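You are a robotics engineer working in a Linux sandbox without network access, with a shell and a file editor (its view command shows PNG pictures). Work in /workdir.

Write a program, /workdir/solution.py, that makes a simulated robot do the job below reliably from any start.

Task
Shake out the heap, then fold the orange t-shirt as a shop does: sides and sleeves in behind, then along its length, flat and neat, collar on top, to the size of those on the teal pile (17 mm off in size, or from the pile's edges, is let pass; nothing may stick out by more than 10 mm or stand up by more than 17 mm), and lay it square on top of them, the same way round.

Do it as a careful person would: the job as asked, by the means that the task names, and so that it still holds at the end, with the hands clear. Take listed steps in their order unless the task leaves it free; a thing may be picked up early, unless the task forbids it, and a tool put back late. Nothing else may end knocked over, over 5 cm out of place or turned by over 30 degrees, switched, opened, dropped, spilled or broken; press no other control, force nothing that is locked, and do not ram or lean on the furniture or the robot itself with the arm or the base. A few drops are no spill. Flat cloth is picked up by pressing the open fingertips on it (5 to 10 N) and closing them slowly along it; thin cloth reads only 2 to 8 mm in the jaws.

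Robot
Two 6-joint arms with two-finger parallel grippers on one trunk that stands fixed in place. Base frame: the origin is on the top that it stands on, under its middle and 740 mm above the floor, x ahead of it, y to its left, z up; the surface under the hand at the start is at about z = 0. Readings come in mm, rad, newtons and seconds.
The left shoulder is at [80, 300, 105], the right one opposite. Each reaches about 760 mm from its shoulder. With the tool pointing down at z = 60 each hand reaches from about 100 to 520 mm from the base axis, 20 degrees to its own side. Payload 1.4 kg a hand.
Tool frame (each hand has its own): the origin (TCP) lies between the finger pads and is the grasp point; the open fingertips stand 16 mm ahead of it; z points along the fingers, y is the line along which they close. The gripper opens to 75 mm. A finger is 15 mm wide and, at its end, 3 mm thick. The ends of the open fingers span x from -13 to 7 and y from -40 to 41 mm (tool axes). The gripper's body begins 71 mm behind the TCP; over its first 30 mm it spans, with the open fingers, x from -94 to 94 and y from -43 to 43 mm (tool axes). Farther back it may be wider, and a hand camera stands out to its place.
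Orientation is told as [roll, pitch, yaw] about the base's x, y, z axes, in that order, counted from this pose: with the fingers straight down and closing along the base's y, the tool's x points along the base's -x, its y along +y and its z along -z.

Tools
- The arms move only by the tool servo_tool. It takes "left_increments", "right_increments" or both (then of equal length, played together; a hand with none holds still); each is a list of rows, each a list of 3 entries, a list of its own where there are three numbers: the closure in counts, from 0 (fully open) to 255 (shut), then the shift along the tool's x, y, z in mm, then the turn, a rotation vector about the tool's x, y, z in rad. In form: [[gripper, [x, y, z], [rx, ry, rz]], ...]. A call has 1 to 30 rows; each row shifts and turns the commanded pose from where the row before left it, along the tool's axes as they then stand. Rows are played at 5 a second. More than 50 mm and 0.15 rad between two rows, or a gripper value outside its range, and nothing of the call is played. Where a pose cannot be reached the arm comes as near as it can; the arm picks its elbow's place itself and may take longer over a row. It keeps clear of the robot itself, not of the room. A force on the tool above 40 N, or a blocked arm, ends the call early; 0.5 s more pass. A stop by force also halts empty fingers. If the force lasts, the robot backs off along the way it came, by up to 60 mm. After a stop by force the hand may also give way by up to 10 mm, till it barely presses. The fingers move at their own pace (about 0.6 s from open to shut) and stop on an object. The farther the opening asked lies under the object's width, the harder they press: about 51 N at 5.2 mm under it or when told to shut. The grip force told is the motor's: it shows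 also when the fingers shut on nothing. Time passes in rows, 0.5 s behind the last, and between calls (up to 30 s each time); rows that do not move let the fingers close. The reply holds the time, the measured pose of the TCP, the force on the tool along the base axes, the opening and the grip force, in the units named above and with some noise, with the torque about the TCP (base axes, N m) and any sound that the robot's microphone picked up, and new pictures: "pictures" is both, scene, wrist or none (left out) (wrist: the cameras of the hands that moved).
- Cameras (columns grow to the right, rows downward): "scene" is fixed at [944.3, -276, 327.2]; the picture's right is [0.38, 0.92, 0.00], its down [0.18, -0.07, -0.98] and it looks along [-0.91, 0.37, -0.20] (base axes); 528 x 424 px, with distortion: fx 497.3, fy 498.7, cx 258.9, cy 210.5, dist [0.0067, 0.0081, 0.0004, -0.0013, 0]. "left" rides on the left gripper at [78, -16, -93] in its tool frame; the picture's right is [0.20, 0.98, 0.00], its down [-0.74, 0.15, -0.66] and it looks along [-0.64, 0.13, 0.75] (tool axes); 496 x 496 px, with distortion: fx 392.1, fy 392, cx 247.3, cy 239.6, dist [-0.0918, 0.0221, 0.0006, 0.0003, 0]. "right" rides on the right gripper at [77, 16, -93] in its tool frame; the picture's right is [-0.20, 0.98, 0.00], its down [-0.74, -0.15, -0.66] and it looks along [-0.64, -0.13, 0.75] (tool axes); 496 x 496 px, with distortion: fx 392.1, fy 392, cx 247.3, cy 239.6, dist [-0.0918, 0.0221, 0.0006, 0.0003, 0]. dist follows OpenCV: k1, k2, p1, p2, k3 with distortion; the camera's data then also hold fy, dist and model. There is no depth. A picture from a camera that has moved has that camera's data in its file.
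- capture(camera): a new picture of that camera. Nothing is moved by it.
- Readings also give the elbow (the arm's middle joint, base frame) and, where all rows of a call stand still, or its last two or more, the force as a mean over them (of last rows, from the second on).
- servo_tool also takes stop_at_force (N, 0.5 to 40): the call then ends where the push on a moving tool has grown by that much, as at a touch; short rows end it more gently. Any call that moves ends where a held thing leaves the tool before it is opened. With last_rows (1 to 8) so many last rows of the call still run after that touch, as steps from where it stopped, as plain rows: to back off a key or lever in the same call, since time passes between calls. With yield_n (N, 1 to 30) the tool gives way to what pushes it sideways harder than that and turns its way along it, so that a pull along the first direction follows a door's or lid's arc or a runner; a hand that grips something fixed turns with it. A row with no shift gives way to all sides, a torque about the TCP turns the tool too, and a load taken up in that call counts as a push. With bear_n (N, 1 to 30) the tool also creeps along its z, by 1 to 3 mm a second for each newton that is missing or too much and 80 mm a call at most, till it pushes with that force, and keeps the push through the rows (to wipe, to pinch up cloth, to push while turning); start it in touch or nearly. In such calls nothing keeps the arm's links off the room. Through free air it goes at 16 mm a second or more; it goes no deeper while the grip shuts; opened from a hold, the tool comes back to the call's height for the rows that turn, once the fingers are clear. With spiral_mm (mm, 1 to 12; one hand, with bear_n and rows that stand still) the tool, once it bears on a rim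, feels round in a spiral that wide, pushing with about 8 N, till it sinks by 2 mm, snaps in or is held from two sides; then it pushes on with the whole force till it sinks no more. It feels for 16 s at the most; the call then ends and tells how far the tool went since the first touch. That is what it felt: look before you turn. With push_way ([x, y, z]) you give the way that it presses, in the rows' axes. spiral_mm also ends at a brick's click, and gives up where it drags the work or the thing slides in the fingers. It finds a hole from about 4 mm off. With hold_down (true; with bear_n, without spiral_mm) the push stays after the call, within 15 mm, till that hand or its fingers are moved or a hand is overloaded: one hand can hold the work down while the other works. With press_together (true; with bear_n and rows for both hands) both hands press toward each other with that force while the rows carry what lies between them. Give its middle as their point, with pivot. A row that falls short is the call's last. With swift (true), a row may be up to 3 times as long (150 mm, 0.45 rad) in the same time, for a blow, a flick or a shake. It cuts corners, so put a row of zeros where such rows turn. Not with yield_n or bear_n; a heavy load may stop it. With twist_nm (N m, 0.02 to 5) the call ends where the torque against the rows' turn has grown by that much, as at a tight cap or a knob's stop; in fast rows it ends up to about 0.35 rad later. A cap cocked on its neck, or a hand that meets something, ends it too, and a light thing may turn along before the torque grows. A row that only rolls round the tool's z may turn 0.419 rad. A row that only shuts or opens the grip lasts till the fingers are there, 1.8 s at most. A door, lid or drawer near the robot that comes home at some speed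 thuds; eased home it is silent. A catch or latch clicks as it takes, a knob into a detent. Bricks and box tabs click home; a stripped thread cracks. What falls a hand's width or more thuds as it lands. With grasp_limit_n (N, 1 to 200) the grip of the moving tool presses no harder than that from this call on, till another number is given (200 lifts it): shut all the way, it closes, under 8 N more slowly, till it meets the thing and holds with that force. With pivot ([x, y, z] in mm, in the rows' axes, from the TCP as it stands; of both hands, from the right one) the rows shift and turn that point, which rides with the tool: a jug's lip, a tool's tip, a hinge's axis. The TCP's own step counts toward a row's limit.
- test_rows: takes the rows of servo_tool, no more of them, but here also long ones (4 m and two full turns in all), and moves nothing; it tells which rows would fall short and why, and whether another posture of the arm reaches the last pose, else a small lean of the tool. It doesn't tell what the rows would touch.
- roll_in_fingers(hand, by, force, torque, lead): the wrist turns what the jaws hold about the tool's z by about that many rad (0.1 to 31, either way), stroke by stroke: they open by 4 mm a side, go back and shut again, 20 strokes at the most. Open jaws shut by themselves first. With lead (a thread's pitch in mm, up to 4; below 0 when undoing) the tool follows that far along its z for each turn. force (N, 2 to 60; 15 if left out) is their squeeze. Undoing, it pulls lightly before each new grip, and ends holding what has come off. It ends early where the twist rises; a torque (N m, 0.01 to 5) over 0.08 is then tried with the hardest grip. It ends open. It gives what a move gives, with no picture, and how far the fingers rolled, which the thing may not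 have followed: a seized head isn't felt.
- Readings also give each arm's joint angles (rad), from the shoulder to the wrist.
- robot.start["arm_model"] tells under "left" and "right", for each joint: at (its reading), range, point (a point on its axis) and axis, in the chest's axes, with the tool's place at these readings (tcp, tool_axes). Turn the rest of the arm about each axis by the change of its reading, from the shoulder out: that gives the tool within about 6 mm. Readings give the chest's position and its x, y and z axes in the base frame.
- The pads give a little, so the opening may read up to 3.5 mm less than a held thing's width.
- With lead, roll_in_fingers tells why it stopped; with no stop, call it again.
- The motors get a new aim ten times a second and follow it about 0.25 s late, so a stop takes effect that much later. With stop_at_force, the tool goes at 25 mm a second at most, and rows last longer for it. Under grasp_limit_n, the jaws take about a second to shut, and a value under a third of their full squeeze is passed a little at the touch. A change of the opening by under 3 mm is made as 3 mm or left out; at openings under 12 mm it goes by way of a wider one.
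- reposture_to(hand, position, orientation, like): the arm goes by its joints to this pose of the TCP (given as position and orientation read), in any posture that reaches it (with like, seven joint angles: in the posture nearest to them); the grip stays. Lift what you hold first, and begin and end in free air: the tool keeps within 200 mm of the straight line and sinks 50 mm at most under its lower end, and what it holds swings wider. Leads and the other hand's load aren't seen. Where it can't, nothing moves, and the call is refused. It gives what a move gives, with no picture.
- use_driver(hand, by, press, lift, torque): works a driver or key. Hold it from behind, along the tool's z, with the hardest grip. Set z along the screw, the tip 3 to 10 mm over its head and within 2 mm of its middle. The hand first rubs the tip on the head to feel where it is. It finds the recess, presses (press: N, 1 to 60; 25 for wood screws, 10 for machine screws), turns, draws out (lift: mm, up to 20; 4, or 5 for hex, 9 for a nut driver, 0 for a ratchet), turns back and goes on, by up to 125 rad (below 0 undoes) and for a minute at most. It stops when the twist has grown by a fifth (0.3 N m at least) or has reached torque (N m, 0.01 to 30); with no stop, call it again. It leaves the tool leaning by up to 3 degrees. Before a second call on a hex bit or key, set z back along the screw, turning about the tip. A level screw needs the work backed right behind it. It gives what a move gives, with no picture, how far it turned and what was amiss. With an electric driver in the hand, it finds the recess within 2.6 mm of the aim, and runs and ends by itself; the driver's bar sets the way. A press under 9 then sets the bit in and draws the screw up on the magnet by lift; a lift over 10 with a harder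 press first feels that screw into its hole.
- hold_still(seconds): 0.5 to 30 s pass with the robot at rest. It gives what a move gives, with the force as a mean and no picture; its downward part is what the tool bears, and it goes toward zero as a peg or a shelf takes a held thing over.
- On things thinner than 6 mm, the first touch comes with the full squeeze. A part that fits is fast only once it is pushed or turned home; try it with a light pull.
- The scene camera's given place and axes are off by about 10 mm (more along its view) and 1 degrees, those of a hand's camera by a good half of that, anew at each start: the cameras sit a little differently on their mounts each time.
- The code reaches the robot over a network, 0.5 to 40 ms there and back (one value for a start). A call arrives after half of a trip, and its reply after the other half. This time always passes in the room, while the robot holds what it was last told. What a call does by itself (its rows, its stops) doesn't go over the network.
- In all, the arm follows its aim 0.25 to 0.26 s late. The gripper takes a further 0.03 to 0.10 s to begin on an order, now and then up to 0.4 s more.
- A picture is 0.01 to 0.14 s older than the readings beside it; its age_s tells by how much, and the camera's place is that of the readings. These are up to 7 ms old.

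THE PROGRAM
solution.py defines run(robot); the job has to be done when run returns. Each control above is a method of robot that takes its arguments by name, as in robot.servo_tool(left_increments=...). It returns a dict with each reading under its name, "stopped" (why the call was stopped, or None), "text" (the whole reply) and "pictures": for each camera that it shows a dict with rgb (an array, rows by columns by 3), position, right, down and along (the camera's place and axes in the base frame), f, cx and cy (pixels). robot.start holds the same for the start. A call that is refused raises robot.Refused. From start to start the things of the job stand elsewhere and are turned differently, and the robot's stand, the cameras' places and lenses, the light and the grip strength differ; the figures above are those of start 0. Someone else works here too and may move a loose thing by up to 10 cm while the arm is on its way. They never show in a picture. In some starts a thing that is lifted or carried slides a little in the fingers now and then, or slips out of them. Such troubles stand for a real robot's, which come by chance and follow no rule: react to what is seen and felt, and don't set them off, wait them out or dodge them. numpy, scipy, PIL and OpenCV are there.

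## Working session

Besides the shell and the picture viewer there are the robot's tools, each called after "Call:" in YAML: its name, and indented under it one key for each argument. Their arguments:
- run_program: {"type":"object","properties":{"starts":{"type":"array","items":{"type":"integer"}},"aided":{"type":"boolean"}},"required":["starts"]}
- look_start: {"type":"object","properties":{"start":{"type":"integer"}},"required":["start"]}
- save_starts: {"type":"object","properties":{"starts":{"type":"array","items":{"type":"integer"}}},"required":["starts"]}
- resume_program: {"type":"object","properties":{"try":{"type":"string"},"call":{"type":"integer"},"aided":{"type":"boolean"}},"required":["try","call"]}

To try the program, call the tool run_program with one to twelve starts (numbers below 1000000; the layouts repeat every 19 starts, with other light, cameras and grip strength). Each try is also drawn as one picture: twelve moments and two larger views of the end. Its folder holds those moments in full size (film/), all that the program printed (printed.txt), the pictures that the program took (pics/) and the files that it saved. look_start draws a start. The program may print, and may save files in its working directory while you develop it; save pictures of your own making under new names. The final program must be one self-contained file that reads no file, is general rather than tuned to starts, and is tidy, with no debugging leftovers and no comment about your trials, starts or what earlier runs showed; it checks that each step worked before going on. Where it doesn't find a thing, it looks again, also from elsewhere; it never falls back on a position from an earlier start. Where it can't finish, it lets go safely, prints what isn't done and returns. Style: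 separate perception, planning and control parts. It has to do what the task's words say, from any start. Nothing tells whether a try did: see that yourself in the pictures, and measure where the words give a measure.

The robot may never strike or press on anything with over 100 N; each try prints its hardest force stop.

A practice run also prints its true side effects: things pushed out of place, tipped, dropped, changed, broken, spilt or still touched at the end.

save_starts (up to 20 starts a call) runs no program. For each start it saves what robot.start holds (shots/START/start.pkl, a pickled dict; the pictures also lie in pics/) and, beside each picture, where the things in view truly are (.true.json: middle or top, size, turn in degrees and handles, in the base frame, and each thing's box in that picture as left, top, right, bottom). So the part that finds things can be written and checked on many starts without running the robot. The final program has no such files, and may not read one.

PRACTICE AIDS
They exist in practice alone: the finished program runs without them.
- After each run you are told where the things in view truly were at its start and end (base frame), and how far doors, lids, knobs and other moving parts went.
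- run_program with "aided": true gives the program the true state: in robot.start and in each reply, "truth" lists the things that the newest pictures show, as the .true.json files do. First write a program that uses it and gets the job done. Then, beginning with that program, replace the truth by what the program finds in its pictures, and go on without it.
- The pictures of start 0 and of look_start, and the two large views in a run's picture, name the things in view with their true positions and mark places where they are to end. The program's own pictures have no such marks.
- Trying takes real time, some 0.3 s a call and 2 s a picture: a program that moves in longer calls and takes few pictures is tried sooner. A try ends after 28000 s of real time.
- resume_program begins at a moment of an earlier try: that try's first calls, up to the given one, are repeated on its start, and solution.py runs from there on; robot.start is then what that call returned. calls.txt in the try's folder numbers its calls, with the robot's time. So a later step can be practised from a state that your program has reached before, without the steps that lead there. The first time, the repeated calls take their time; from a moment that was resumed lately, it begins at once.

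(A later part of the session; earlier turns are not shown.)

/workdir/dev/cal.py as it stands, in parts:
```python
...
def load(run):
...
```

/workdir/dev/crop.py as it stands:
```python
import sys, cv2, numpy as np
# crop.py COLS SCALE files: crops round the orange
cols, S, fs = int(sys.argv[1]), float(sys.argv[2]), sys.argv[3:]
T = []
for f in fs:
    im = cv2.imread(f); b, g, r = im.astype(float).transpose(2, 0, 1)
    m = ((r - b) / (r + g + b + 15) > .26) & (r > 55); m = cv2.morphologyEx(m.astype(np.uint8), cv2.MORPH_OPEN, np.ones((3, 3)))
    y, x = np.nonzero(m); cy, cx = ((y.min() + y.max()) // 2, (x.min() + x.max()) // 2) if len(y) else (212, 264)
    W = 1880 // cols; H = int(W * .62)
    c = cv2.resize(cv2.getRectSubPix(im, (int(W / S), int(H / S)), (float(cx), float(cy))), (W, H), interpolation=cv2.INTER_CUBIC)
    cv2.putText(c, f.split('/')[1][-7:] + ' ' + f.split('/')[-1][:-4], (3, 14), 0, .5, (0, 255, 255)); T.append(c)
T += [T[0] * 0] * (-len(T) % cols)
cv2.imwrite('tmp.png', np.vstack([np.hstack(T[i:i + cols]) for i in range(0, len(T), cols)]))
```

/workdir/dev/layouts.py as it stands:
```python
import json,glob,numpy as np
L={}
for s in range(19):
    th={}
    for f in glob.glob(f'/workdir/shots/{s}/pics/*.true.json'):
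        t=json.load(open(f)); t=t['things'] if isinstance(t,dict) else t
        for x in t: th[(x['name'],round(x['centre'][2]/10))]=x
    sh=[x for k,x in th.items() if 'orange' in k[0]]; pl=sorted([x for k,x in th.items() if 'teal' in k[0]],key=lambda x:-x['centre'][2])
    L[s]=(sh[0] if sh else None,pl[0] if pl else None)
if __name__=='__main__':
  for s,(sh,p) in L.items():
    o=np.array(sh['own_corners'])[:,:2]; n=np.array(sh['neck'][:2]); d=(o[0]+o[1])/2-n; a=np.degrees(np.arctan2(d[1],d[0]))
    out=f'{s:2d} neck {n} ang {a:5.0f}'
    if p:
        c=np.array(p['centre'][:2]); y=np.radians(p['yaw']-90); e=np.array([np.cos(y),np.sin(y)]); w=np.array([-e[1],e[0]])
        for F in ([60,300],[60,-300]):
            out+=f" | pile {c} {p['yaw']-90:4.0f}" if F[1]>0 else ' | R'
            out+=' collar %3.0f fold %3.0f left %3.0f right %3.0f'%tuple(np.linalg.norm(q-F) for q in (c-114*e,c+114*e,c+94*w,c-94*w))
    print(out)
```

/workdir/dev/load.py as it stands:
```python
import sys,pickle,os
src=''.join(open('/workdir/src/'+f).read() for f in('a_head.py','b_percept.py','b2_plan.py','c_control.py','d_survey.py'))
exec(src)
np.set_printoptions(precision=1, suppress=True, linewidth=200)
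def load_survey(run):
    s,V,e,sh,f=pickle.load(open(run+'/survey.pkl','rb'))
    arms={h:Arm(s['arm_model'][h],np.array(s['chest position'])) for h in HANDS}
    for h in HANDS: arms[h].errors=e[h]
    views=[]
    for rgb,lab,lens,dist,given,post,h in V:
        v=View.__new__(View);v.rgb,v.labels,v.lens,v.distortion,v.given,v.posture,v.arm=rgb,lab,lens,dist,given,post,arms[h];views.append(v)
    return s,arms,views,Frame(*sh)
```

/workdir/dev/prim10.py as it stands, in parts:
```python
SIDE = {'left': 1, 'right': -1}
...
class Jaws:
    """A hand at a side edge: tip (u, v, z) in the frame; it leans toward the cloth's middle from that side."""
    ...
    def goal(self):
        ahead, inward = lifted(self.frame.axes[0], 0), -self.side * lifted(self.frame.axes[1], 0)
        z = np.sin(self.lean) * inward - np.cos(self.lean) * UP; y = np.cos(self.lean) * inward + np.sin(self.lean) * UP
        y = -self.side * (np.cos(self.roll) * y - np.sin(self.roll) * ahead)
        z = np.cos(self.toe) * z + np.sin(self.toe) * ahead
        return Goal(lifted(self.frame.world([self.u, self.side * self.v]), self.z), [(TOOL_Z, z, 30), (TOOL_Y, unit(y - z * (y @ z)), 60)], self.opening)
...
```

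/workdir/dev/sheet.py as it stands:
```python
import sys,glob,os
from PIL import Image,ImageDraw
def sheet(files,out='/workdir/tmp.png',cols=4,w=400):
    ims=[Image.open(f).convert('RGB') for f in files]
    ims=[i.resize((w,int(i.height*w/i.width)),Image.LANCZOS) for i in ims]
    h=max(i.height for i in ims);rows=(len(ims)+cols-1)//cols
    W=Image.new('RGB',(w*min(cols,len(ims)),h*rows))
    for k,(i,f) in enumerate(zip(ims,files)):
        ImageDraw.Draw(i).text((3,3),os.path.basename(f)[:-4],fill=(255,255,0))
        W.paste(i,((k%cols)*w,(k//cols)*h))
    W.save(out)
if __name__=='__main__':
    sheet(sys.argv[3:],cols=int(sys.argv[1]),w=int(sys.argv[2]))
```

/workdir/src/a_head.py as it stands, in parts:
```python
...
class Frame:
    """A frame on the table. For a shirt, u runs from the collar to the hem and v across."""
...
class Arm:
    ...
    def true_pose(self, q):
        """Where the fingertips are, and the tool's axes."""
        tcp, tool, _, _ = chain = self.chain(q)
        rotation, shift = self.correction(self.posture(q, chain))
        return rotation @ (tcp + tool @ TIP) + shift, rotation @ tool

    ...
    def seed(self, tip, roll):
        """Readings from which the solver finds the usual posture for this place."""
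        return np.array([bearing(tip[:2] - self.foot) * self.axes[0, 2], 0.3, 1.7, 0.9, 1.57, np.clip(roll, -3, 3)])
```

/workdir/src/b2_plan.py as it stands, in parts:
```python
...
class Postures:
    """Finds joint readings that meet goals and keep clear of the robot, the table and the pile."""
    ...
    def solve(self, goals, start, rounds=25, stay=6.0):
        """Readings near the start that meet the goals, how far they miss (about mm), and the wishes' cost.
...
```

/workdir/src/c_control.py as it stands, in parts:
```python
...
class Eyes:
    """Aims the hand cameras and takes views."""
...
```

Call:
run_program:
  starts: [2,5,12,17]
  aided: true

```text
start 2: the program crashed; ended at 140 s after 55 calls; force stops 0; side effects: tee is still touched; picture: runs/027_start2/film.png
truly, at the start (base frame, mm): orange t-shirt middle [288.0, -26.0, 2.0], its own corners (two of the hem, then the upper outer ends) [[514.0, 147.0, 2.0], [524.0, -186.0, 2.0], [181.0, -282.0, 3.0], [166.0, 223.0, 3.0]], the middle of its top edge [85.0, -32.0, 2.0], 100% lying open; folded teal t-shirt middle [337.0, 416.0, 31.0], turned 76.0 degrees; folded teal t-shirt middle [328.0, 416.0, 10.0], turned 73.0 degrees
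truly, at the end (base frame, mm): orange t-shirt middle [201.0, -30.0, 11.0], its own corners (two of the hem, then the upper outer ends) [[102.0, 17.0, 8.0], [117.0, -75.0, 11.0], [169.0, 27.0, 9.0], [163.0, -91.0, 9.0]], the middle of its top edge [84.0, -30.0, 2.0], 28% lying open; folded teal t-shirt middle [337.0, 416.0, 31.0], turned 76.0 degrees; folded teal t-shirt middle [328.0, 416.0, 10.0], turned 73.0 degrees
Traceback (most recent call last):
  File "solution.py", line 1428, in run
    last(d, eyes, shirt, P['page'])
    ~~~~^^^^^^^^^^^^^^^^^^^^^^^^^^^
  File "solution.py", line 1415, in last
    page(d, eyes, 'left', f, L, W, collar, **P)
    ~~~~^^^^^^^^^^^^^^^^^^^^^^^^^^^^^^^^^^^^^^^
  File "solution.py", line 1373, in page
    k = scoop(d, {h: Jaws(f, 1, u - depth * np.tan(toe), W / 2, 1., lean, toe=toe)}, depth=depth, bite=depth + 3, force=force)[h]; tell(d, f, 'scooped')
        ~~~~~^^^^^^^^^^^^^^^^^^^^^^^^^^^^^^^^^^^^^^^^^^^^^^^^^^^^^^^^^^^^^^^^^^^^^^^^^^^^^^^^^^^^^^^^^^^^^^^^^^^^^^^^^^^^^^^^^
  File "solution.py", line 1334, in scoop
    go(d, {h: [at(e, -gap, k) for k in (45, 25, 10, 2)] for h, e in E.items()})
    ~~^^^^^^^^^^^^^^^^^^^^^^^^^^^^^^^^^^^^^^^^^^^^^^^^^^^^^^^^^^^^^^^^^^^^^^^^^
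  File "solution.py", line 1324, in go
    def go(d, J, pics='none'): return d.follow({h: [j.goal() for j in js] for h, js in J.items()}, pics)
                                      ~~~~~~~~^^^^^^^^^^^^^^^^^^^^^^^^^^^^^^^^^^^^^^^^^^^^^^^^^^^^^^^^^^
  File "solution.py", line 728, in follow
    return self.play(paths, pictures, **options) and miss < 8
           ~~~~~~~~~^^^^^^^^^^^^^^^^^^^^^^^^^^^^
  File "solution.py", line 851, in play
    ok = _play(self, paths, *a, **k)
  File "solution.py", line 697, in play
    self.reply = self.robot.servo_tool(pictures=pictures if first + 30 >= len(steps) else "none",
                 ~~~~~~~~~~~~~~~~~~~~~^^^^^^^^^^^^^^^^^^^^^^^^^^^^^^^^^^^^^^^^^^^^^^^^^^^^^^^^^^^
  File "solution.py", line 863, in f
    return getattr(s.r, n)(*a, **k)
           ~~~~~~~~~~~~~~~^^^^^^^^^
Refused: row 1 steps farther than a row can; nothing moved

start 5: the program ran to its end; ended at 187 s after 69 calls; force stops 2, the hardest at 40 N; side effects: none; picture: runs/027_start5/film.png
truly, at the start (base frame, mm): orange t-shirt middle [277.0, 8.0, 2.0], its own corners (two of the hem, then the upper outer ends) [[502.0, 183.0, 2.0], [514.0, -150.0, 2.0], [171.0, -249.0, 3.0], [153.0, 256.0, 3.0]], the middle of its top edge [74.0, 0.0, 2.0], 100% lying open; folded teal t-shirt middle [352.0, 366.0, 31.0], turned 92.0 degrees; folded teal t-shirt middle [342.0, 361.0, 10.0], turned 90.0 degrees
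truly, at the end (base frame, mm): orange t-shirt middle [193.0, 5.0, 12.0], its own corners (two of the hem, then the upper outer ends) [[95.0, 57.0, 8.0], [100.0, -52.0, 12.0], [152.0, 50.0, 7.0], [159.0, -48.0, 21.0]], the middle of its top edge [77.0, 7.0, 2.0], 30% lying open; folded teal t-shirt middle [352.0, 366.0, 31.0], turned 92.0 degrees; folded teal t-shirt middle [342.0, 361.0, 10.0], turned 90.0 degrees

start 12: the program ran to its end; ended at 201 s after 73 calls; force stops 0; side effects: none; picture: runs/027_start12/film.png
truly, at the start (base frame, mm): orange t-shirt middle [294.0, -8.0, 2.0], its own corners (two of the hem, then the upper outer ends) [[543.0, 131.0, 2.0], [505.0, -200.0, 2.0], [152.0, -246.0, 3.0], [208.0, 255.0, 3.0]], the middle of its top edge [92.0, 14.0, 2.0], 100% lying open; folded teal t-shirt middle [400.0, 511.0, 31.0], turned 73.0 degrees; folded teal t-shirt middle [390.0, 510.0, 10.0], turned 71.0 degrees
truly, at the end (base frame, mm): orange t-shirt middle [432.0, 502.0, 56.0], its own corners (two of the hem, then the upper outer ends) [[305.0, 483.0, 48.0], [407.0, 554.0, 48.0], [421.0, 448.0, 43.0], [442.0, 562.0, 77.0]], the middle of its top edge [351.0, 571.0, 43.0], 27% lying open; folded teal t-shirt middle [400.0, 511.0, 31.0], turned 73.0 degrees; folded teal t-shirt middle [390.0, 510.0, 10.0], turned 71.0 degrees

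start 17: the program crashed; ended at 141 s after 57 calls; force stops 0; side effects: tee is still touched; picture: runs/027_start17/film.png
truly, at the start (base frame, mm): orange t-shirt middle [282.0, -1.0, 2.0], its own corners (two of the hem, then the upper outer ends) [[512.0, 167.0, 2.0], [515.0, -165.0, 2.0], [169.0, -254.0, 3.0], [165.0, 250.0, 3.0]], the middle of its top edge [79.0, -3.0, 2.0], 100% lying open; folded teal t-shirt middle [344.0, 417.0, 31.0], turned 72.0 degrees; folded teal t-shirt middle [335.0, 415.0, 10.0], turned 69.0 degrees
truly, at the end (base frame, mm): orange t-shirt middle [213.0, 10.0, 13.0], its own corners (two of the hem, then the upper outer ends) [[95.0, 54.0, 10.0], [307.0, 97.0, 22.0], [166.0, 61.0, 6.0], [163.0, -61.0, 14.0]], the middle of its top edge [80.0, 3.0, 2.0], 29% lying open; folded teal t-shirt middle [344.0, 417.0, 31.0], turned 72.0 degrees; folded teal t-shirt middle [335.0, 415.0, 10.0], turned 69.0 degrees
Traceback (most recent call last):
  File "solution.py", line 1428, in run
    last(d, eyes, shirt, P['page'])
    ~~~~^^^^^^^^^^^^^^^^^^^^^^^^^^^
  File "solution.py", line 1415, in last
    page(d, eyes, 'left', f, L, W, collar, **P)
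    ~~~~^^^^^^^^^^^^^^^^^^^^^^^^^^^^^^^^^^^^^^^
  File "solution.py", line 1373, in page
    k = scoop(d, {h: Jaws(f, 1, u - depth * np.tan(toe), W / 2, 1., lean, toe=toe)}, depth=depth, bite=depth + 3, force=force)[h]; tell(d, f, 'scooped')
        ~~~~~^^^^^^^^^^^^^^^^^^^^^^^^^^^^^^^^^^^^^^^^^^^^^^^^^^^^^^^^^^^^^^^^^^^^^^^^^^^^^^^^^^^^^^^^^^^^^^^^^^^^^^^^^^^^^^^^^
  File "solution.py", line 1341, in scoop
    go(d, J, pics); say('   shut', [low_tip(d, h, e.frame) for h, e in E.items()])
    ~~^^^^^^^^^^^^
  File "solution.py", line 1324, in go
    def go(d, J, pics='none'): return d.follow({h: [j.goal() for j in js] for h, js in J.items()}, pics)
                                      ~~~~~~~~^^^^^^^^^^^^^^^^^^^^^^^^^^^^^^^^^^^^^^^^^^^^^^^^^^^^^^^^^^
  File "solution.py", line 728, in follow
    return self.play(paths, pictures, **options) and miss < 8
           ~~~~~~~~~^^^^^^^^^^^^^^^^^^^^^^^^^^^^
  File "solution.py", line 851, in play
    ok = _play(self, paths, *a, **k)
  File "solution.py", line 697, in play
    self.reply = self.robot.servo_tool(pictures=pictures if first + 30 >= len(steps) else "none",
                 ~~~~~~~~~~~~~~~~~~~~~^^^^^^^^^^^^^^^^^^^^^^^^^^^^^^^^^^^^^^^^^^^^^^^^^^^^^^^^^^^
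  File "solution.py", line 863, in f
    return getattr(s.r, n)(*a, **k)
           ~~~~~~~~~~~~~~~^^^^^^^^^
Refused: row 1 steps farther than a row can; nothing moved
```

```bash
cd /workdir; for s in 2 5 12 17; do echo == $s; sed -n '/RESULT strip/,$p' runs/027_start$s/log.txt | grep -v 'travel<\(park\|look\)' | cut -c1-215 | head -$([ $s = 12 ] && echo 70 || echo 48) | grep -v 'follow<go.* t=.*F\[.\{5,16\}\] w=[0-9.]* $' ; done
```

```text
== 2
RESULT strip 433.4065306399089 178.0 hem -82.0 88.0
scoop 0.001031911957275065 0.11817623340207278
  [38] travel<scoop       t=99.4 real=242 l aim[474.9  73.5  96.2] off[ 6.5 -2.6  0.1] z[  2 -93 -37] F[0.  0.5 0. ] w=54.1 
  [38] travel<scoop       t=99.4 real=242 r aim[ 477.9 -124.9   96.2] off[ 5.6 -1.7  1.1] z[ -1  93 -37] F[-2.8  0.9 -0.7] w=53.7 
  [40] scoop<hem_flip     t=103.4 real=251 l aim[475.3  29.   17.3] off[ 6.2  3.9 10.1] z[  3 -93 -37] F[0.  1.  2.5] w=54.1 
  [40] scoop<hem_flip     t=103.4 real=251 r aim[476.8 -80.6  17.5] off[  7.9 -10.9   8.8] z[  1  93 -36] F[ 2.6 -4.2  2.4] w=53.4 
   low [([409.6, 68.5, 2.4, 54.1], np.float64(403.4065306399089), np.float64(85.0)), ([410.4, -75.5, 1.4, 53.4], np.float64(403.4065306399089), np.float64(85.0))]
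   shut [[403.5, 65.9, 19.5, 2.7], [401.6, -67.2, 19.1, 3.4]]
hem scooped own [[421, 50, 11], [413, -57, 9], [97, 57, 10], [89, -60, 18]] neck [11.  3.] top 29.0 open 0.5 {}
hem up own [[249, 37, 151], [237, -39, 147], [97, 57, 10], [89, -60, 18]] neck [11.  3.] top 172.0 open 0.33 {}
hem down own [[30, 48, 7], [42, -44, 9], [97, 57, 9], [88, -62, 9]] neck [11.  3.] top 44.0 open 0.27 {}
   end [[51.0, 69.3, 28.9, 2.7], [50.2, -67.4, 31.6, 3.4]]
STAGE2 at call 45 [ 73.1 -31.7] 0.014871441699117664
RESULT packet [ 72.1 -29.5] -0.0021049370738495995 230.02721316588972 186.0
RESULT packet own [[30, 47, 8], [44, -45, 9], [97, 57, 9], [90, -62, 10]] neck [12.  1.] top 44.0 open 0.28 {}
press cost 0.04430555333698031
  [52] travel<press_on    t=135.7 real=331 r aim[187.  -87.7  78. ] off[0.7 4.2 4.2] z[   1    3 -100] F[0.2 1.6 1. ] w=40.1 
  [53] press_on<page      t=136.8 real=335 r aim[186.5 -87.9   2.7] off[1.6 5.2 9.5] z[   0    1 -100] F[ 0.  -0.1  5.9] w=40.1 
scoop 2.6079708548638583 103.8879036825916
  [54] travel<scoop       t=139.8 real=349 l aim[234.3 180.8 118.8] off[0. 0. 0.] z[ 11  26 -96] F[0.1 0.7 0. ] w=53.7 FAIL None ['left hand out of reach, approached as far as the arm can: row 12 (row 12: the arm wo
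== 5
RESULT strip 436.12230234308424 180.0 hem -89.0 92.0
scoop 0.0007515885337685195 0.1501414254311792
  [38] travel<scoop       t=99.6 real=236 l aim[471.2 118.   96.2] off[-5.1 -1.6 -1.2] z[  2 -93 -38] F[-1.   0.6 -0.1] w=54.0 
  [38] travel<scoop       t=99.6 real=236 r aim[475.6 -91.4  96.2] off[-1.   0.3  2.9] z[ -1  93 -37] F[-1.2  0.5  0.3] w=54.0 
  [40] scoop<hem_flip     t=103.5 real=243 l aim[471.9  73.6  17.6] off[ 7.8 10.1  8.6] z[  4 -93 -37] F[1.7 4.1 3.5] w=53.8 
  [40] scoop<hem_flip     t=103.5 real=243 r aim[474.8 -47.   17.1] off[ 10.2 -10.7  10.2] z[  0  93 -36] F[ 2.8 -3.   4.3] w=53.8 
   low [([413.7, 80.1, 1.2, 53.8], np.float64(406.12230234308424), np.float64(90.5)), ([416.0, -81.0, 2.2, 53.8], np.float64(406.12230234308424), np.float64(90.5))]
   shut [[403.0, 72.0, 16.0, 2.7], [408.2, -72.6, 22.3, 3.4]]
hem scooped own [[420, 60, 6], [426, -55, 10], [87, 43, 9], [92, -54, 26]] neck [10.  2.] top 30.0 open 0.52 {}
hem up own [[232, 20, 152], [232, -41, 155], [87, 43, 9], [92, -54, 26]] neck [10.  2.] top 172.0 open 0.34 {}
hem down own [[28, 50, 9], [33, -52, 15], [86, 43, 6], [90, -55, 18]] neck [10.  2.] top 49.0 open 0.28 {}
   end [[49.1, 72.4, 32.6, 2.5], [51.9, -72.5, 32.0, 3.1]]
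STAGE2 at call 45 [67.4  4.8] 0.020962120361389135
RESULT packet [65.4 10.1] -0.02348942151696789 229.6486978241163 207.0
RESULT packet own [[27, 47, 8], [36, -61, 12], [86, 42, 7], [94, -56, 21]] neck [12. -3.] top 34.0 open 0.3 {}
scoop 1.014209685252047 13.750820607950565
  [52] travel<scoop       t=135.4 real=321 l aim[164.9 125.3  96.3] off[ 1.4 -0.3 -2.2] z[  9 -88 -47] F[0.3 0.6 0.4] w=54.0 
  [54] scoop<page         t=138.1 real=323 l aim[169.3 114.9  26.5] off[0. 0. 0.] z[ 12 -86 -50] F[-0.3  0.5  0.4] w=54.0 FAIL stopped in row 5 (left hand): the force on the tool passed its limit at 40 N (the readin
   low [([97.0, 120.3, 3.3, 54.0], np.float64(105.33360804646712), np.float64(103.5))]
  [55] follow<go          t=139.0 real=325 l aim[173.5 110.6  26.6] off[0. 0. 0.] z[ 11 -86 -49] F[ 0.6 -0.4  0.2] w=54.0 FAIL stopped in row 2 (left hand): the force on the tool passed its limit at 40 N (the readin
   shut [[102.1, 115.9, 3.1, 54.0]]
scooped own [[27, 47, 8], [36, -61, 12], [86, 42, 7], [94, -56, 21]] neck [12. -3.] top 34.0 open 0.3 {}
up1 own [[-153, -300, 8], [-152, -409, 12], [-96, -309, 7], [-93, -407, 21]] neck [-173. -349.] top 34.0 open 0.3 {}
up own [[-153, -300, 8], [-152, -409, 12], [-96, -309, 7], [-93, -407, 21]] neck [-173. -349.] top 34.0 open 0.3 {}
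over own [[-153, -300, 8], [-152, -409, 12], [-96, -309, 7], [-93, -407, 21]] neck [-173. -349.] top 34.0 open 0.3 {}
touch own [[-153, -300, 8], [-152, -409, 12], [-96, -309, 7], [-93, -407, 21]] neck [-173. -349.] top 34.0 open 0.3 {}
down1 own [[-153, -300, 8], [-152, -409, 12], [-96, -309, 7], [-93, -407, 21]] neck [-173. -349.] top 34.0 open 0.3 {}
down2 own [[-153, -300, 8], [-152, -409, 12], [-96, -309, 7], [-93, -407, 21]] neck [-173. -349.] top 34.0 open 0.3 {}
   end [113.5, -72.2, 62.4, 0.0] want 115.91943439654943 -74.5
RESULT laid own [[-153, -300, 8], [-152, -409, 12], [-96, -309, 7], [-93, -407, 21]] neck [-173. -349.] top 34.0 open 0.3 {}
== 12
RESULT strip 435.79559365462256 182.0 hem -88.0 94.0
scoop 0.0017918774662804848 0.28221019846164763
  [38] travel<scoop       t=102.1 real=259 l aim[494.9  71.4  97. ] off[-0.4  2.9 -7. ] z[-12 -95 -28] F[-1.1 -1.1 -0.3] w=54.1 
  [38] travel<scoop       t=102.1 real=259 r aim[ 465.7 -142.2   97. ] off[-0.3 -3.   0.9] z[ 14  95 -28] F[-1.8  0.7  0.4] w=54.1 
  [40] scoop<hem_flip     t=106.0 real=267 l aim[488.5  27.3  17.9] off[ 9.9 11.6 10.8] z[ -8 -95 -32] F[2.3 4.7 3.7] w=53.7 
  [40] scoop<hem_flip     t=106.0 real=267 r aim[471.2 -97.7  19.6] off[ 7.1 -7.7  7.6] z[ 18  93 -32] F[ 1.5 -3.1  3.1] w=53.7 
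   low [([414.4, 84.6, 3.3, 53.7], np.float64(405.79559365462256), np.float64(91.0)), ([414.1, -78.2, 1.8, 53.7], np.float64(405.79559365462256), np.float64(91.0))]
   shut [[406.0, 71.2, 19.9, 3.6], [404.2, -73.6, 18.7, 3.7]]
hem scooped own [[427, 58, 18], [421, -60, 14], [103, 51, 13], [97, -62, 17]] neck [12.  2.] top 32.0 open 0.52 {}
hem up own [[231, 53, 159], [230, -52, 156], [103, 51, 13], [97, -62, 17]] neck [12.  2.] top 175.0 open 0.33 {}
hem down own [[32, 58, 25], [33, -61, 21], [103, 51, 12], [96, -62, 11]] neck [12.  2.] top 47.0 open 0.28 {}
   end [[49.0, 73.8, 30.6, 3.1], [50.8, -72.3, 33.4, 3.7]]
STAGE2 at call 45 [78.3 19.7] -0.13607799374672436
RESULT packet [78.5 27.1] -0.20368259532078387 228.53337435976837 198.0
RESULT packet own [[25, 52, 22], [39, -61, 23], [100, 50, 12], [101, -63, 13]] neck [13. -5.] top 46.0 open 0.28 {}
press cost 0.030363520358154893
  [52] travel<press_on    t=139.5 real=348 r aim[177.5 -58.7  78. ] off[2.3 2.  3.8] z[   1    4 -100] F[ 0.  -0.1  0.4] w=40.0 
  [53] press_on<page      t=140.7 real=352 r aim[176.7 -61.    2.5] off[3.3 4.9 9.2] z[   0    1 -100] F[-0.3 -0.4  4.8] w=40.0 
scoop 0.7550510455495486 9.24997229752646
  [54] travel<scoop       t=142.5 real=362 l aim[193.9 121.3  97.1] off[1.9 2.9 0.1] z[ 16 -92 -37] F[ 0.8  0.6 -0.3] w=54.1 
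  [56] scoop<page         t=146.4 real=384 l aim[202.2  63.7  22.7] off[ 1.9 -0.9 10.5] z[  3 -96 -28] F[-0.1  4.8  7.2] w=53.6 
   low [([116.3, 68.2, 7.6, 53.6], np.float64(102.5857753453106), np.float64(99.0))]
   shut [[115.7, 63.9, 19.8, 5.6]]
scooped own [[26, 57, 21], [43, -54, 24], [101, 44, 15], [102, -63, 5]] neck [14. -3.] top 49.0 open 0.28 {}
  [58] page<last          t=150.2 real=404 r aim[177.5 -58.7  78. ] off[-0.  -0.7 -3.5] z[   1    2 -100] F[0.2 1.6 0. ] w=40.0 
up1 own [[-27, -533, 115], [-4, -586, 24], [51, -541, 103], [56, -570, 18]] neck [ -28. -547.] top 172.0 open 0.18 {}
up own [[-10, -616, 197], [47, -642, 14], [111, -663, 32], [89, -626, 111]] neck [  -7. -603.] top 287.0 open 0.12 {}
over own [[44, 102, 182], [106, 44, 48], [150, -55, 47], [144, 87, 119]] neck [ 43. 118.] top 295.0 open 0.18 {}
touch own [[36, 103, 146], [106, 44, 48], [151, -55, 47], [142, 106, 73]] neck [ 40. 120.] top 248.0 open 0.19 {}
down1 own [[32, -3, 120], [106, 43, 48], [151, -55, 47], [139, 85, 78]] neck [46. 48.] top 192.0 open 0.2 {}
down2 own [[36, -46, 43], [107, 42, 48], [150, -55, 42], [133, 57, 85]] neck [46. 34.] top 94.0 open 0.25 {}
   end [118.1, -66.0, 62.9, 5.3] want 115.36177266437545 -64.0
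RESULT laid own [[34, -49, 48], [107, 42, 48], [150, -55, 42], [134, 57, 85]] neck [46. 35.] top 94.0 open 0.26 {}
  [68] travel<pat2        t=180.8 real=521 l aim[466.3 417.5 112. ] off[-0.9 -0.   3.5] z[  10    2 -100] F[-2.7 -0.5 -0.7] w=19.7 
  [71] pat2<last          t=196.0 real=562 l aim[354.2 598.2 112. ] off[ 1.2 -0.1 -7.9] z[   5    5 -100] F[-0.3  0.1 -0.6] w=19.7 
RESULT patted own [[32, -55, 48], [108, 43, 48], [153, -54, 43], [140, 61, 77]] neck [50. 43.] top 87.0 open 0.27 {}
RESULT pile moved [0. 0.] 0.0
== 17
RESULT strip 433.9321981509044 180.0 hem -88.0 91.0
scoop 0.13395789469426264 0.9674390738016722
  [38] travel<scoop       t=99.8 real=245 l aim[478.8  88.9  95.1] off[-0.9 -2.6  6.6] z[ -6 -89 -46] F[0.4 1.  1. ] w=54.1 
  [38] travel<scoop       t=99.8 real=245 r aim[ 470.4 -113.4   95. ] off[-0.6  1.1  0.5] z[  1  89 -46] F[-0.7  0.7 -0.1] w=54.1 
  [40] scoop<hem_flip     t=103.7 real=254 l aim[476.9  43.6  22.1] off[1.1 2.6 3. ] z[ -4 -89 -45] F[ 1.5 -0.1 -0.3] w=54.1 
  [40] scoop<hem_flip     t=103.7 real=254 r aim[472.1 -68.1  22.3] off[ 1.1 -1.2  3.5] z[  4  89 -45] F[-1.  -1.2  1.8] w=53.8 
   low [([404.8, 70.7, 0.9, 54.1], np.float64(403.9321981509044), np.float64(89.5)), ([404.7, -69.1, 1.8, 53.8], np.float64(403.9321981509044), np.float64(89.5))]
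   shut [[401.4, 71.8, 18.4, 3.0], [405.6, -70.4, 22.8, 0.0]]
hem scooped own [[422, 61, 7], [427, -49, 9], [96, 60, 8], [93, -63, 15]] neck [10.  1.] top 30.0 open 0.51 {}
hem up own [[243, 47, 163], [291, 85, 27], [95, 60, 8], [94, -63, 15]] neck [10. -0.] top 175.0 open 0.36 {}
hem down own [[22, 52, 11], [232, 102, 25], [93, 60, 6], [94, -63, 15]] neck [ 9. -1.] top 54.0 open 0.29 {}
   end [[49.2, 74.1, 32.5, 3.0], [49.8, -72.2, 32.6, 0.0]]
STAGE2 at call 45 [71.1  4.6] -0.041710185740452675
RESULT packet [67.3  1.1] -0.00728320402838052 254.0259033527309 182.0
RESULT packet own [[27, 53, 10], [239, 98, 22], [98, 61, 6], [95, -62, 15]] neck [13.  2.] top 53.0 open 0.29 {}
press cost 0.018513379159234657
  [52] travel<press_on    t=135.6 real=326 r aim[193.9 -55.8  78. ] off[1.8 2.2 1.8] z[   1    4 -100] F[-0.6 -0.2  1. ] w=39.9 
  [53] press_on<page      t=136.7 real=328 r aim[193.5 -57.2   2.1] off[2.7 2.8 5.4] z[   0    0 -100] F[0.  0.1 2.2] w=39.9 
scoop 2.6280399929934073 106.23013339028857
  [54] travel<scoop       t=139.7 real=340 l aim[232.4 202.1 124.7] off[0. 0. 0.] z[ 18  25 -95] F[1.6 1.  0.9] w=54.1 FAIL None ['left hand out of reach, approached as far as the arm can: row 12 (row 12: the arm wo
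  [55] follow<go          t=140.4 real=343 l aim[230.9 199.  122.1] off[0. 0. 0.] z[ 17  23 -96] F[1.1 1.1 1.1] w=54.1 FAIL None ['left hand out of reach, approached as far as the arm can: row 1 (row 1: the arm woul
  [56] scoop<page         t=141.2 real=347 l aim[231.2 199.2 122.2] off[0. 0. 0.] z[ 17  23 -96] F[1.7 0.8 1.2] w=54.1 FAIL None ['left hand out of reach, approached as far as the arm can: row 1 (row 1: the arm woul
   low [([135.9, 203.4, 118.5, 54.1], np.float64(109.90143371019248), np.float64(91.0))]
```

```bash
cd /workdir && python3 dev/crop.py 5 1.3 $(ls runs/027_start12/pics/*_scene.png | tail -19)
```

```text
(no output)
```

View /workdir/tmp.png

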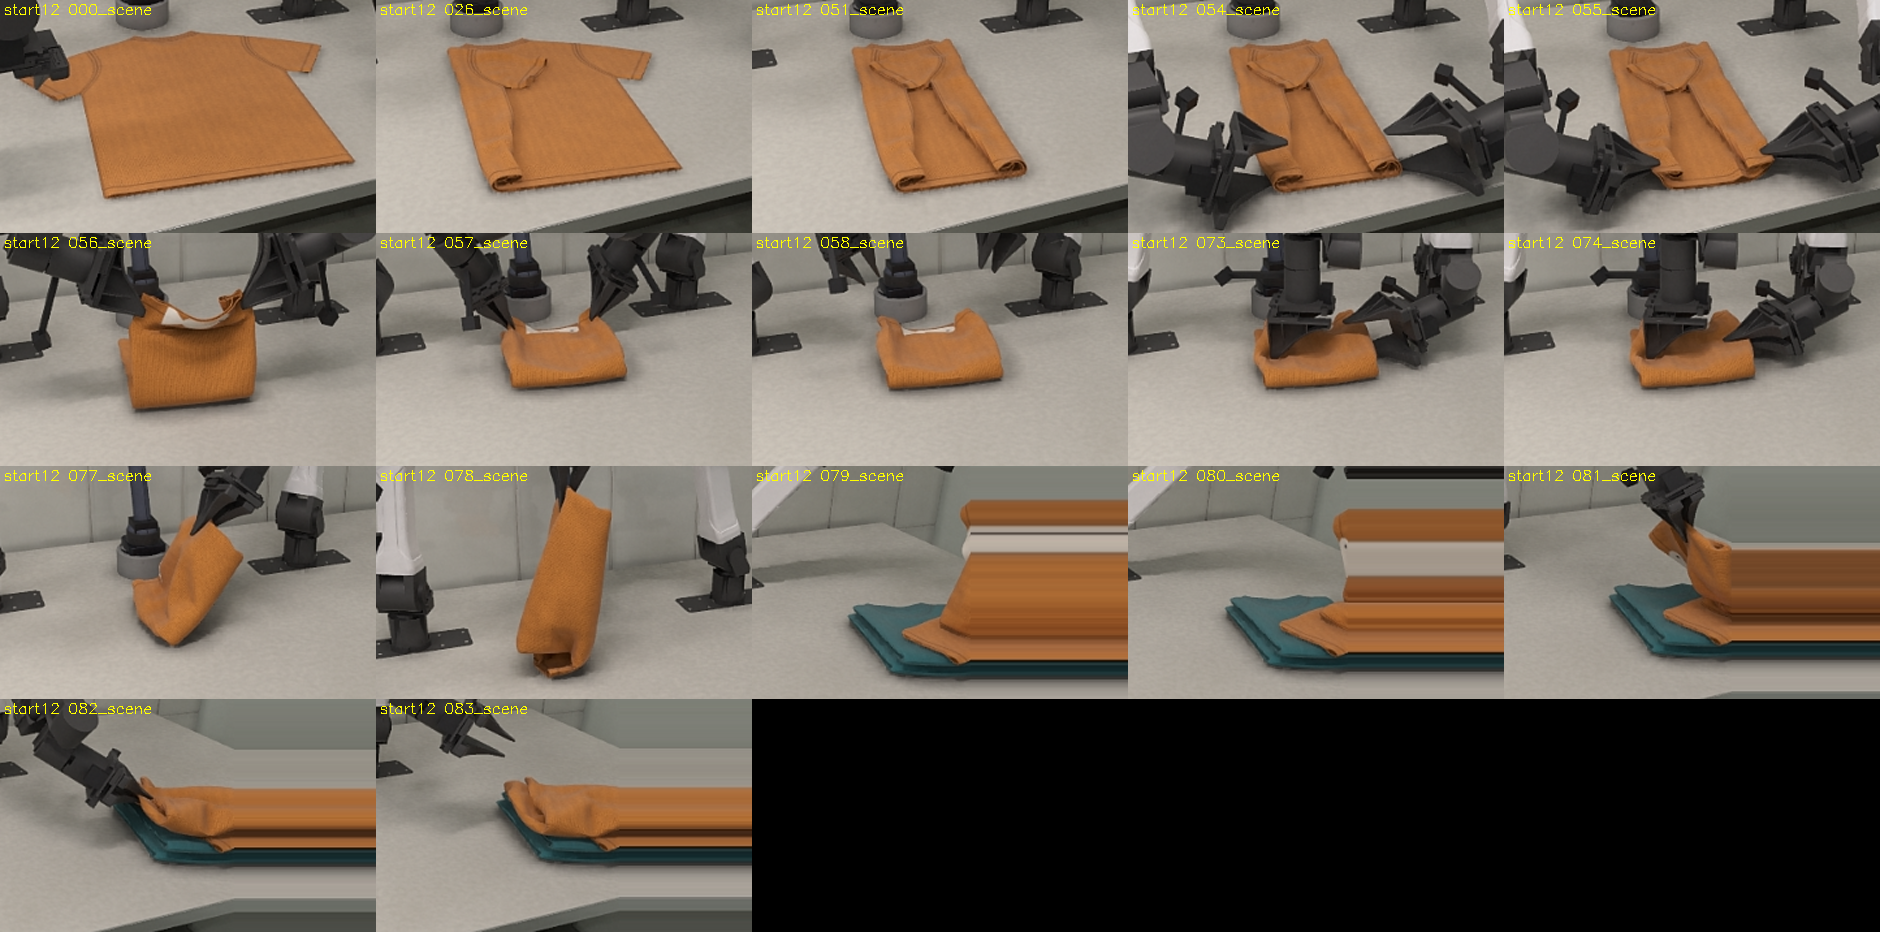

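```bash
cd /workdir && cat dev/e18.py; python3 dev/crop.py 5 1.4 $(ls runs/024_start2/pics/*_scene.png | tail -8) $(ls runs/025_start2/pics/*_scene.png | tail -7)
```

```text
def packet(d, eyes, f, name, z=12):
    V = [eyes.look_at('right', f.world([110, 0]), 1)]; eyes.park('right'); f, L, W = measure(V, f, z); f, L, W = measure(V, f, z)
    draw(V, f, name, z + 3, (-80, 320), (-200, 200)); say('RESULT', name, f.origin, f.angle, L, W); tell(d, f, 'RESULT ' + name)
    return f, L, W
def run(robot):
    d, eyes, shirt = setup(robot)
    f = Frame(np.array([300., -140]), np.pi + .2); f = Frame(f.world([-110, 0]), f.angle)
    f, L, W = packet(d, eyes, f, 'turned'); a = wrap(f.angle - np.pi); uc = 45; R = L - uc
    k = scoop(d, f.world([uc, 0]), a, W); tell(d, f, 'scooped'); half = k.half + 4
    goal = Frame(np.array([215., 10]), 0.05); zt = 0
    up = swing(f.world([L - 10, 0]), a, half, R - 10, 28, R + 15, (0, np.pi / 2, 0, 1.2), np.linspace(.95, 1.25, 13))
    top = Hold(lifted(goal.world([L + 5, 0]), zt + R + 20), goal.angle, half, 1.35, np.pi / 2)
    down = swing(goal.world([L + 5, 0]), goal.angle, half, R + 5, zt + 26, zt + R, (np.pi / 2, np.pi, np.pi / 2, np.pi - .1), np.linspace(1.35, 1.05, 19), 1.8)
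    for name, holds in (('up', up), ('over', tween(up[-1], top, 10)), ('down1', down[:9]), ('down2', down[9:])):
        d.follow(courses(holds), 'both'); tell(d, goal, name)
    slide_out(d, down[-1]); eyes.park(*HANDS)
    f, L, W = packet(d, eyes, goal, 'flipped'); say('place', goal.local(f.origin), f.angle - goal.angle)
    k = scoop(d, f.world([L / 2 - 8, 0]), f.angle, W); tell(d, f, 'scooped')
    goal = Frame(np.array([260., -60]), -0.1)
    high = Hold(lifted(k.middle, 110), k.angle, k.half + 4, .95); over = Hold(lifted(goal.world([L / 2 - 8, 0]), 110), goal.angle, k.half + 4, .95); low = Hold(lifted(over.middle, 26), goal.angle, k.half + 4, 1.05)
    for name, holds in (('up', tween(k, high, 6)), ('over', tween(high, over, 6)), ('down', tween(over, low, 8))):
        d.follow(courses(holds), 'both'); tell(d, goal, name)
    slide_out(d, low); eyes.park(*HANDS)
    f, L, W = packet(d, eyes, goal, 'carried'); say('place', goal.local(f.origin), f.angle - goal.angle)
```

View /workdir/tmp.png

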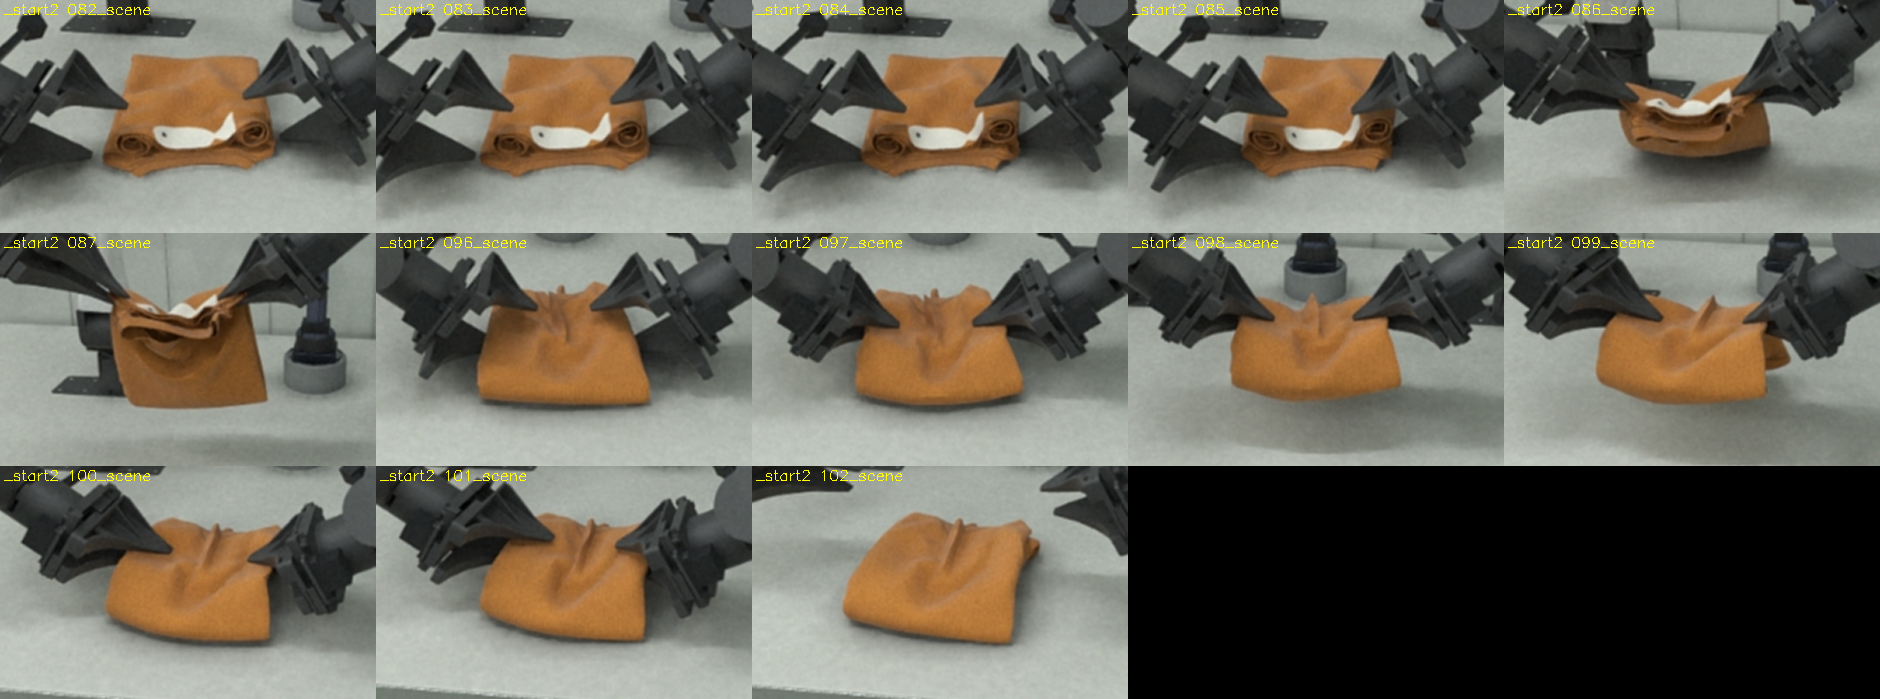

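```bash
cd /workdir && cat > dev/p8.py <<'EOF'
exec(open('/workdir/dev/load.py').read()); exec(open('/workdir/dev/prim10.py').read())
import layouts
s,arms,views,shirt=load_survey('/workdir/runs/006_start12')
np.set_printoptions(precision=2, suppress=True, linewidth=200)
P=Postures(arms); PARK=Eyes.PARK
print(arms['right'].limits.T, arms['right'].points, arms['right'].tcp, arms['right'].home)
for k,(sh,p) in layouts.L.items():
    pile=Frame(np.array(p['centre'][:2]),np.radians(p['yaw']-90)); out=''
    for h,sd in SIDE.items():
        best=[]
        for toe in (-.3,0,.3,.6):
          for lean in (.8,1.1,1.4):
            worst=0
            for z in (62,110):
                g=Jaws(pile,sd,0,70,z,lean,toe=toe).goal(); q={h:np.r_[arms[h].seed(g.tip,.3)[:4],.8,.3]}
                q,miss,cost=P.solve({h:g},q,stay=1.,rounds=60)
                tip,tool=arms[h].true_pose(q[h])
                dev=[np.degrees(np.arccos(np.clip(tool@a@w,-1,1))) for a,w,_ in g.wishes]
                worst=max(worst,3*miss+sum(dev))
            best.append((round(worst),toe,lean,round(float(np.linalg.norm(tip-g.tip))),round(float(q[h][2]),2)))
        out+=f' {h} {sorted(best)[:3]}'
    print(k,out)
EOF
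cd dev && python3 p8.py
```

```text
[[-2.58 -0.7   0.03 -1.54  0.03 -2.06]
 [ 3.02  2.06  3.05  1.54  3.11  2.06]] [[  59.9 -300.    64.2]
 [  79.9 -299.8  105.1]
 [ 196.3 -298.9  342.1]
 [ 447.9 -296.9  359.8]
 [ 485.6 -296.7  284.8]
 [ 445.3 -296.8  250.5]] [ 398.2 -296.1  120.6] [0.01 0.46 1.28 1.42 1.57 0.01]
0  left [(26, 0.6, 0.8, 0, 1.38), (42, 0.3, 0.8, 0, 1.34), (47, 0.6, 1.4, 0, 1.53)] right [(0, -0.3, 1.4, 0, 0.63), (0, 0, 1.1, 0, 0.54), (0, 0, 1.4, 0, 1.05)]
1  left [(7, 0.6, 0.8, 0, 1.46), (22, 0.6, 1.1, 0, 1.57), (24, 0.3, 0.8, 0, 1.43)] right [(0, -0.3, 1.1, 0, 1.2), (0, -0.3, 1.4, 0, 1.47), (0, 0, 0.8, 0, 0.89)]
2  left [(16, 0.6, 0.8, 0, 1.47), (32, 0.6, 1.1, 0, 1.57), (33, 0.3, 0.8, 0, 1.44)] right [(0, -0.3, 1.1, 0, 0.69), (0, -0.3, 1.4, 0, 1.11), (0, 0, 1.1, 0, 1.08)]
3  left [(8, -0.3, 0.8, 0, 2.56), (13, -0.3, 1.1, 0, 2.76), (24, -0.3, 1.4, 0, 2.95)] right [(0, 0, 0.8, 0, 1.24), (0, 0.3, 0.8, 0, 1.72), (0, 0.3, 1.1, 0, 1.79)]
4  left [(49, 0.6, 0.8, 0, 1.58), (62, 0.3, 0.8, 0, 1.54), (64, 0.6, 1.1, 0, 1.67)] right [(0, -0.3, 1.1, 0, 0.46), (0, -0.3, 1.4, 0, 0.99), (0, 0, 1.1, 0, 0.77)]
5  left [(0, 0.6, 0.8, 0, 1.74), (3, 0.6, 1.1, 0, 1.66), (6, 0.3, 0.8, 0, 1.51)] right [(0, -0.3, 1.4, 0, 0.81), (0, 0, 1.1, 0, 0.98), (0, 0, 1.4, 0, 1.31)]
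6  left [(0, 0.6, 0.8, 0, 1.25), (11, 0.6, 1.1, 0, 1.33), (17, 0.3, 0.8, 0, 1.21)] right [(0, 0, 1.4, 0, 0.64), (0, 0.3, 1.1, 0, 0.67), (0, 0.3, 1.4, 0, 1.09)]
7  left [(18, 0.6, 0.8, 0, 1.31), (32, 0.6, 1.1, 0, 1.4), (37, 0.3, 0.8, 0, 1.27)] right [(0, 0, 1.4, 0, 0.98), (0, 0.3, 1.1, 0, 0.78), (0, 0.3, 1.4, 0, 1.17)]
8  left [(30, 0.6, 0.8, 0, 1.17), (42, 0.6, 1.1, 0, 1.22), (47, 0.3, 0.8, 0, 1.14)] right [(0, -0.3, 1.4, 0, 0.78), (0, 0, 1.1, 0, 0.58), (0, 0, 1.4, 0, 1.07)]
9  left [(0, 0.3, 0.8, 0, 1.77), (0, 0.6, 0.8, 0, 2.04), (0, 0.6, 1.1, 0, 1.96)] right [(0, 0.6, 1.1, 0, 0.58), (0, 0.6, 1.4, 0, 0.94), (6, 0.3, 1.4, 0, 0.27)]
10  left [(30, 0.6, 0.8, 0, 1.65), (45, 0.3, 0.8, 0, 1.6), (47, 0.6, 1.1, 0, 1.75)] right [(0, -0.3, 0.8, 0, 0.92), (0, -0.3, 1.1, 0, 1.41), (0, -0.3, 1.4, 0, 1.63)]
11  left [(0, 0.3, 0.8, 0, 1.75), (0, 0.3, 1.1, 0, 1.69), (0, 0.6, 0.8, 0, 2.11)] right [(0, 0.3, 1.1, 0, 0.74), (0, 0.3, 1.4, 0, 1.11), (0, 0.6, 0.8, 0, 0.86)]
12  left [(32, 0.6, 0.8, 0, 0.95), (41, 0.6, 1.1, 0, 0.99), (46, 0.6, 1.4, 0, 1.04)] right [(63, 0.3, 1.4, 8, 0.25), (71, 0.6, 1.4, 8, 0.23), (73, 0, 1.4, 8, 0.27)]
13  left [(13, 0.6, 0.8, 0, 1.73), (28, 0.3, 0.8, 0, 1.69), (31, 0.6, 1.1, 0, 1.84)] right [(0, -0.3, 0.8, 0, 0.54), (0, -0.3, 1.1, 0, 1.24), (0, -0.3, 1.4, 0, 1.5)]
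14  left [(0, 0.3, 0.8, 0, 1.74), (0, 0.3, 1.1, 0, 1.68), (0, 0.6, 0.8, 0, 2.1)] right [(0, -0.3, 1.4, 0, 0.77), (0, 0, 1.1, 0, 1.05), (0, 0, 1.4, 0, 1.38)]
15  left [(0, 0.3, 0.8, 0, 1.76), (0, 0.6, 0.8, 0, 2.1), (0, 0.6, 1.1, 0, 2.06)] right [(0, 0.6, 1.4, 0, 0.83), (1, 0.6, 1.1, 0, 0.37), (10, 0.3, 1.4, 0, 0.18)]
16  left [(37, -0.3, 0.8, 0, 2.71), (43, -0.3, 1.1, 0, 2.84), (55, 0, 0.8, 0, 2.68)] right [(0, 0.3, 0.8, 0, 1.36), (0, 0.6, 0.8, 0, 1.86), (0, 0.6, 1.1, 0, 1.89)]
17  left [(21, 0.6, 0.8, 0, 1.44), (35, 0.6, 1.1, 0, 1.53), (37, 0.3, 0.8, 0, 1.4)] right [(0, -0.3, 1.1, 0, 0.8), (0, -0.3, 1.4, 0, 1.17), (0, 0, 1.1, 0, 1.1)]
18  left [(11, -0.3, 0.8, 0, 2.56), (29, 0, 0.8, 0, 2.55), (31, -0.3, 1.1, 0, 2.69)] right [(0, 0, 0.8, 0, 1.36), (0, 0.3, 1.1, 0, 1.96), (0, 0.6, 0.8, 0, 2.2)]
```

```bash
cd /workdir && python3 dev/sheet.py 4 470 runs/027_start17/pics/05{4,5}_{left,right}.png runs/027_start17/pics/05{1,4,5,6}_scene.png runs/027_start5/pics/05{4,5}_{left,right}.png; grep -n "FAIL" runs/027_start5/log.txt | cut -c150-700
```

```text
eft hand): the force on the tool passed its limit at 40 N (the readings are from after the stop); the commanded pose is now the measured one []
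eft hand): the force on the tool passed its limit at 40 N (the readings are from after the stop); the commanded pose is now the measured one []
```

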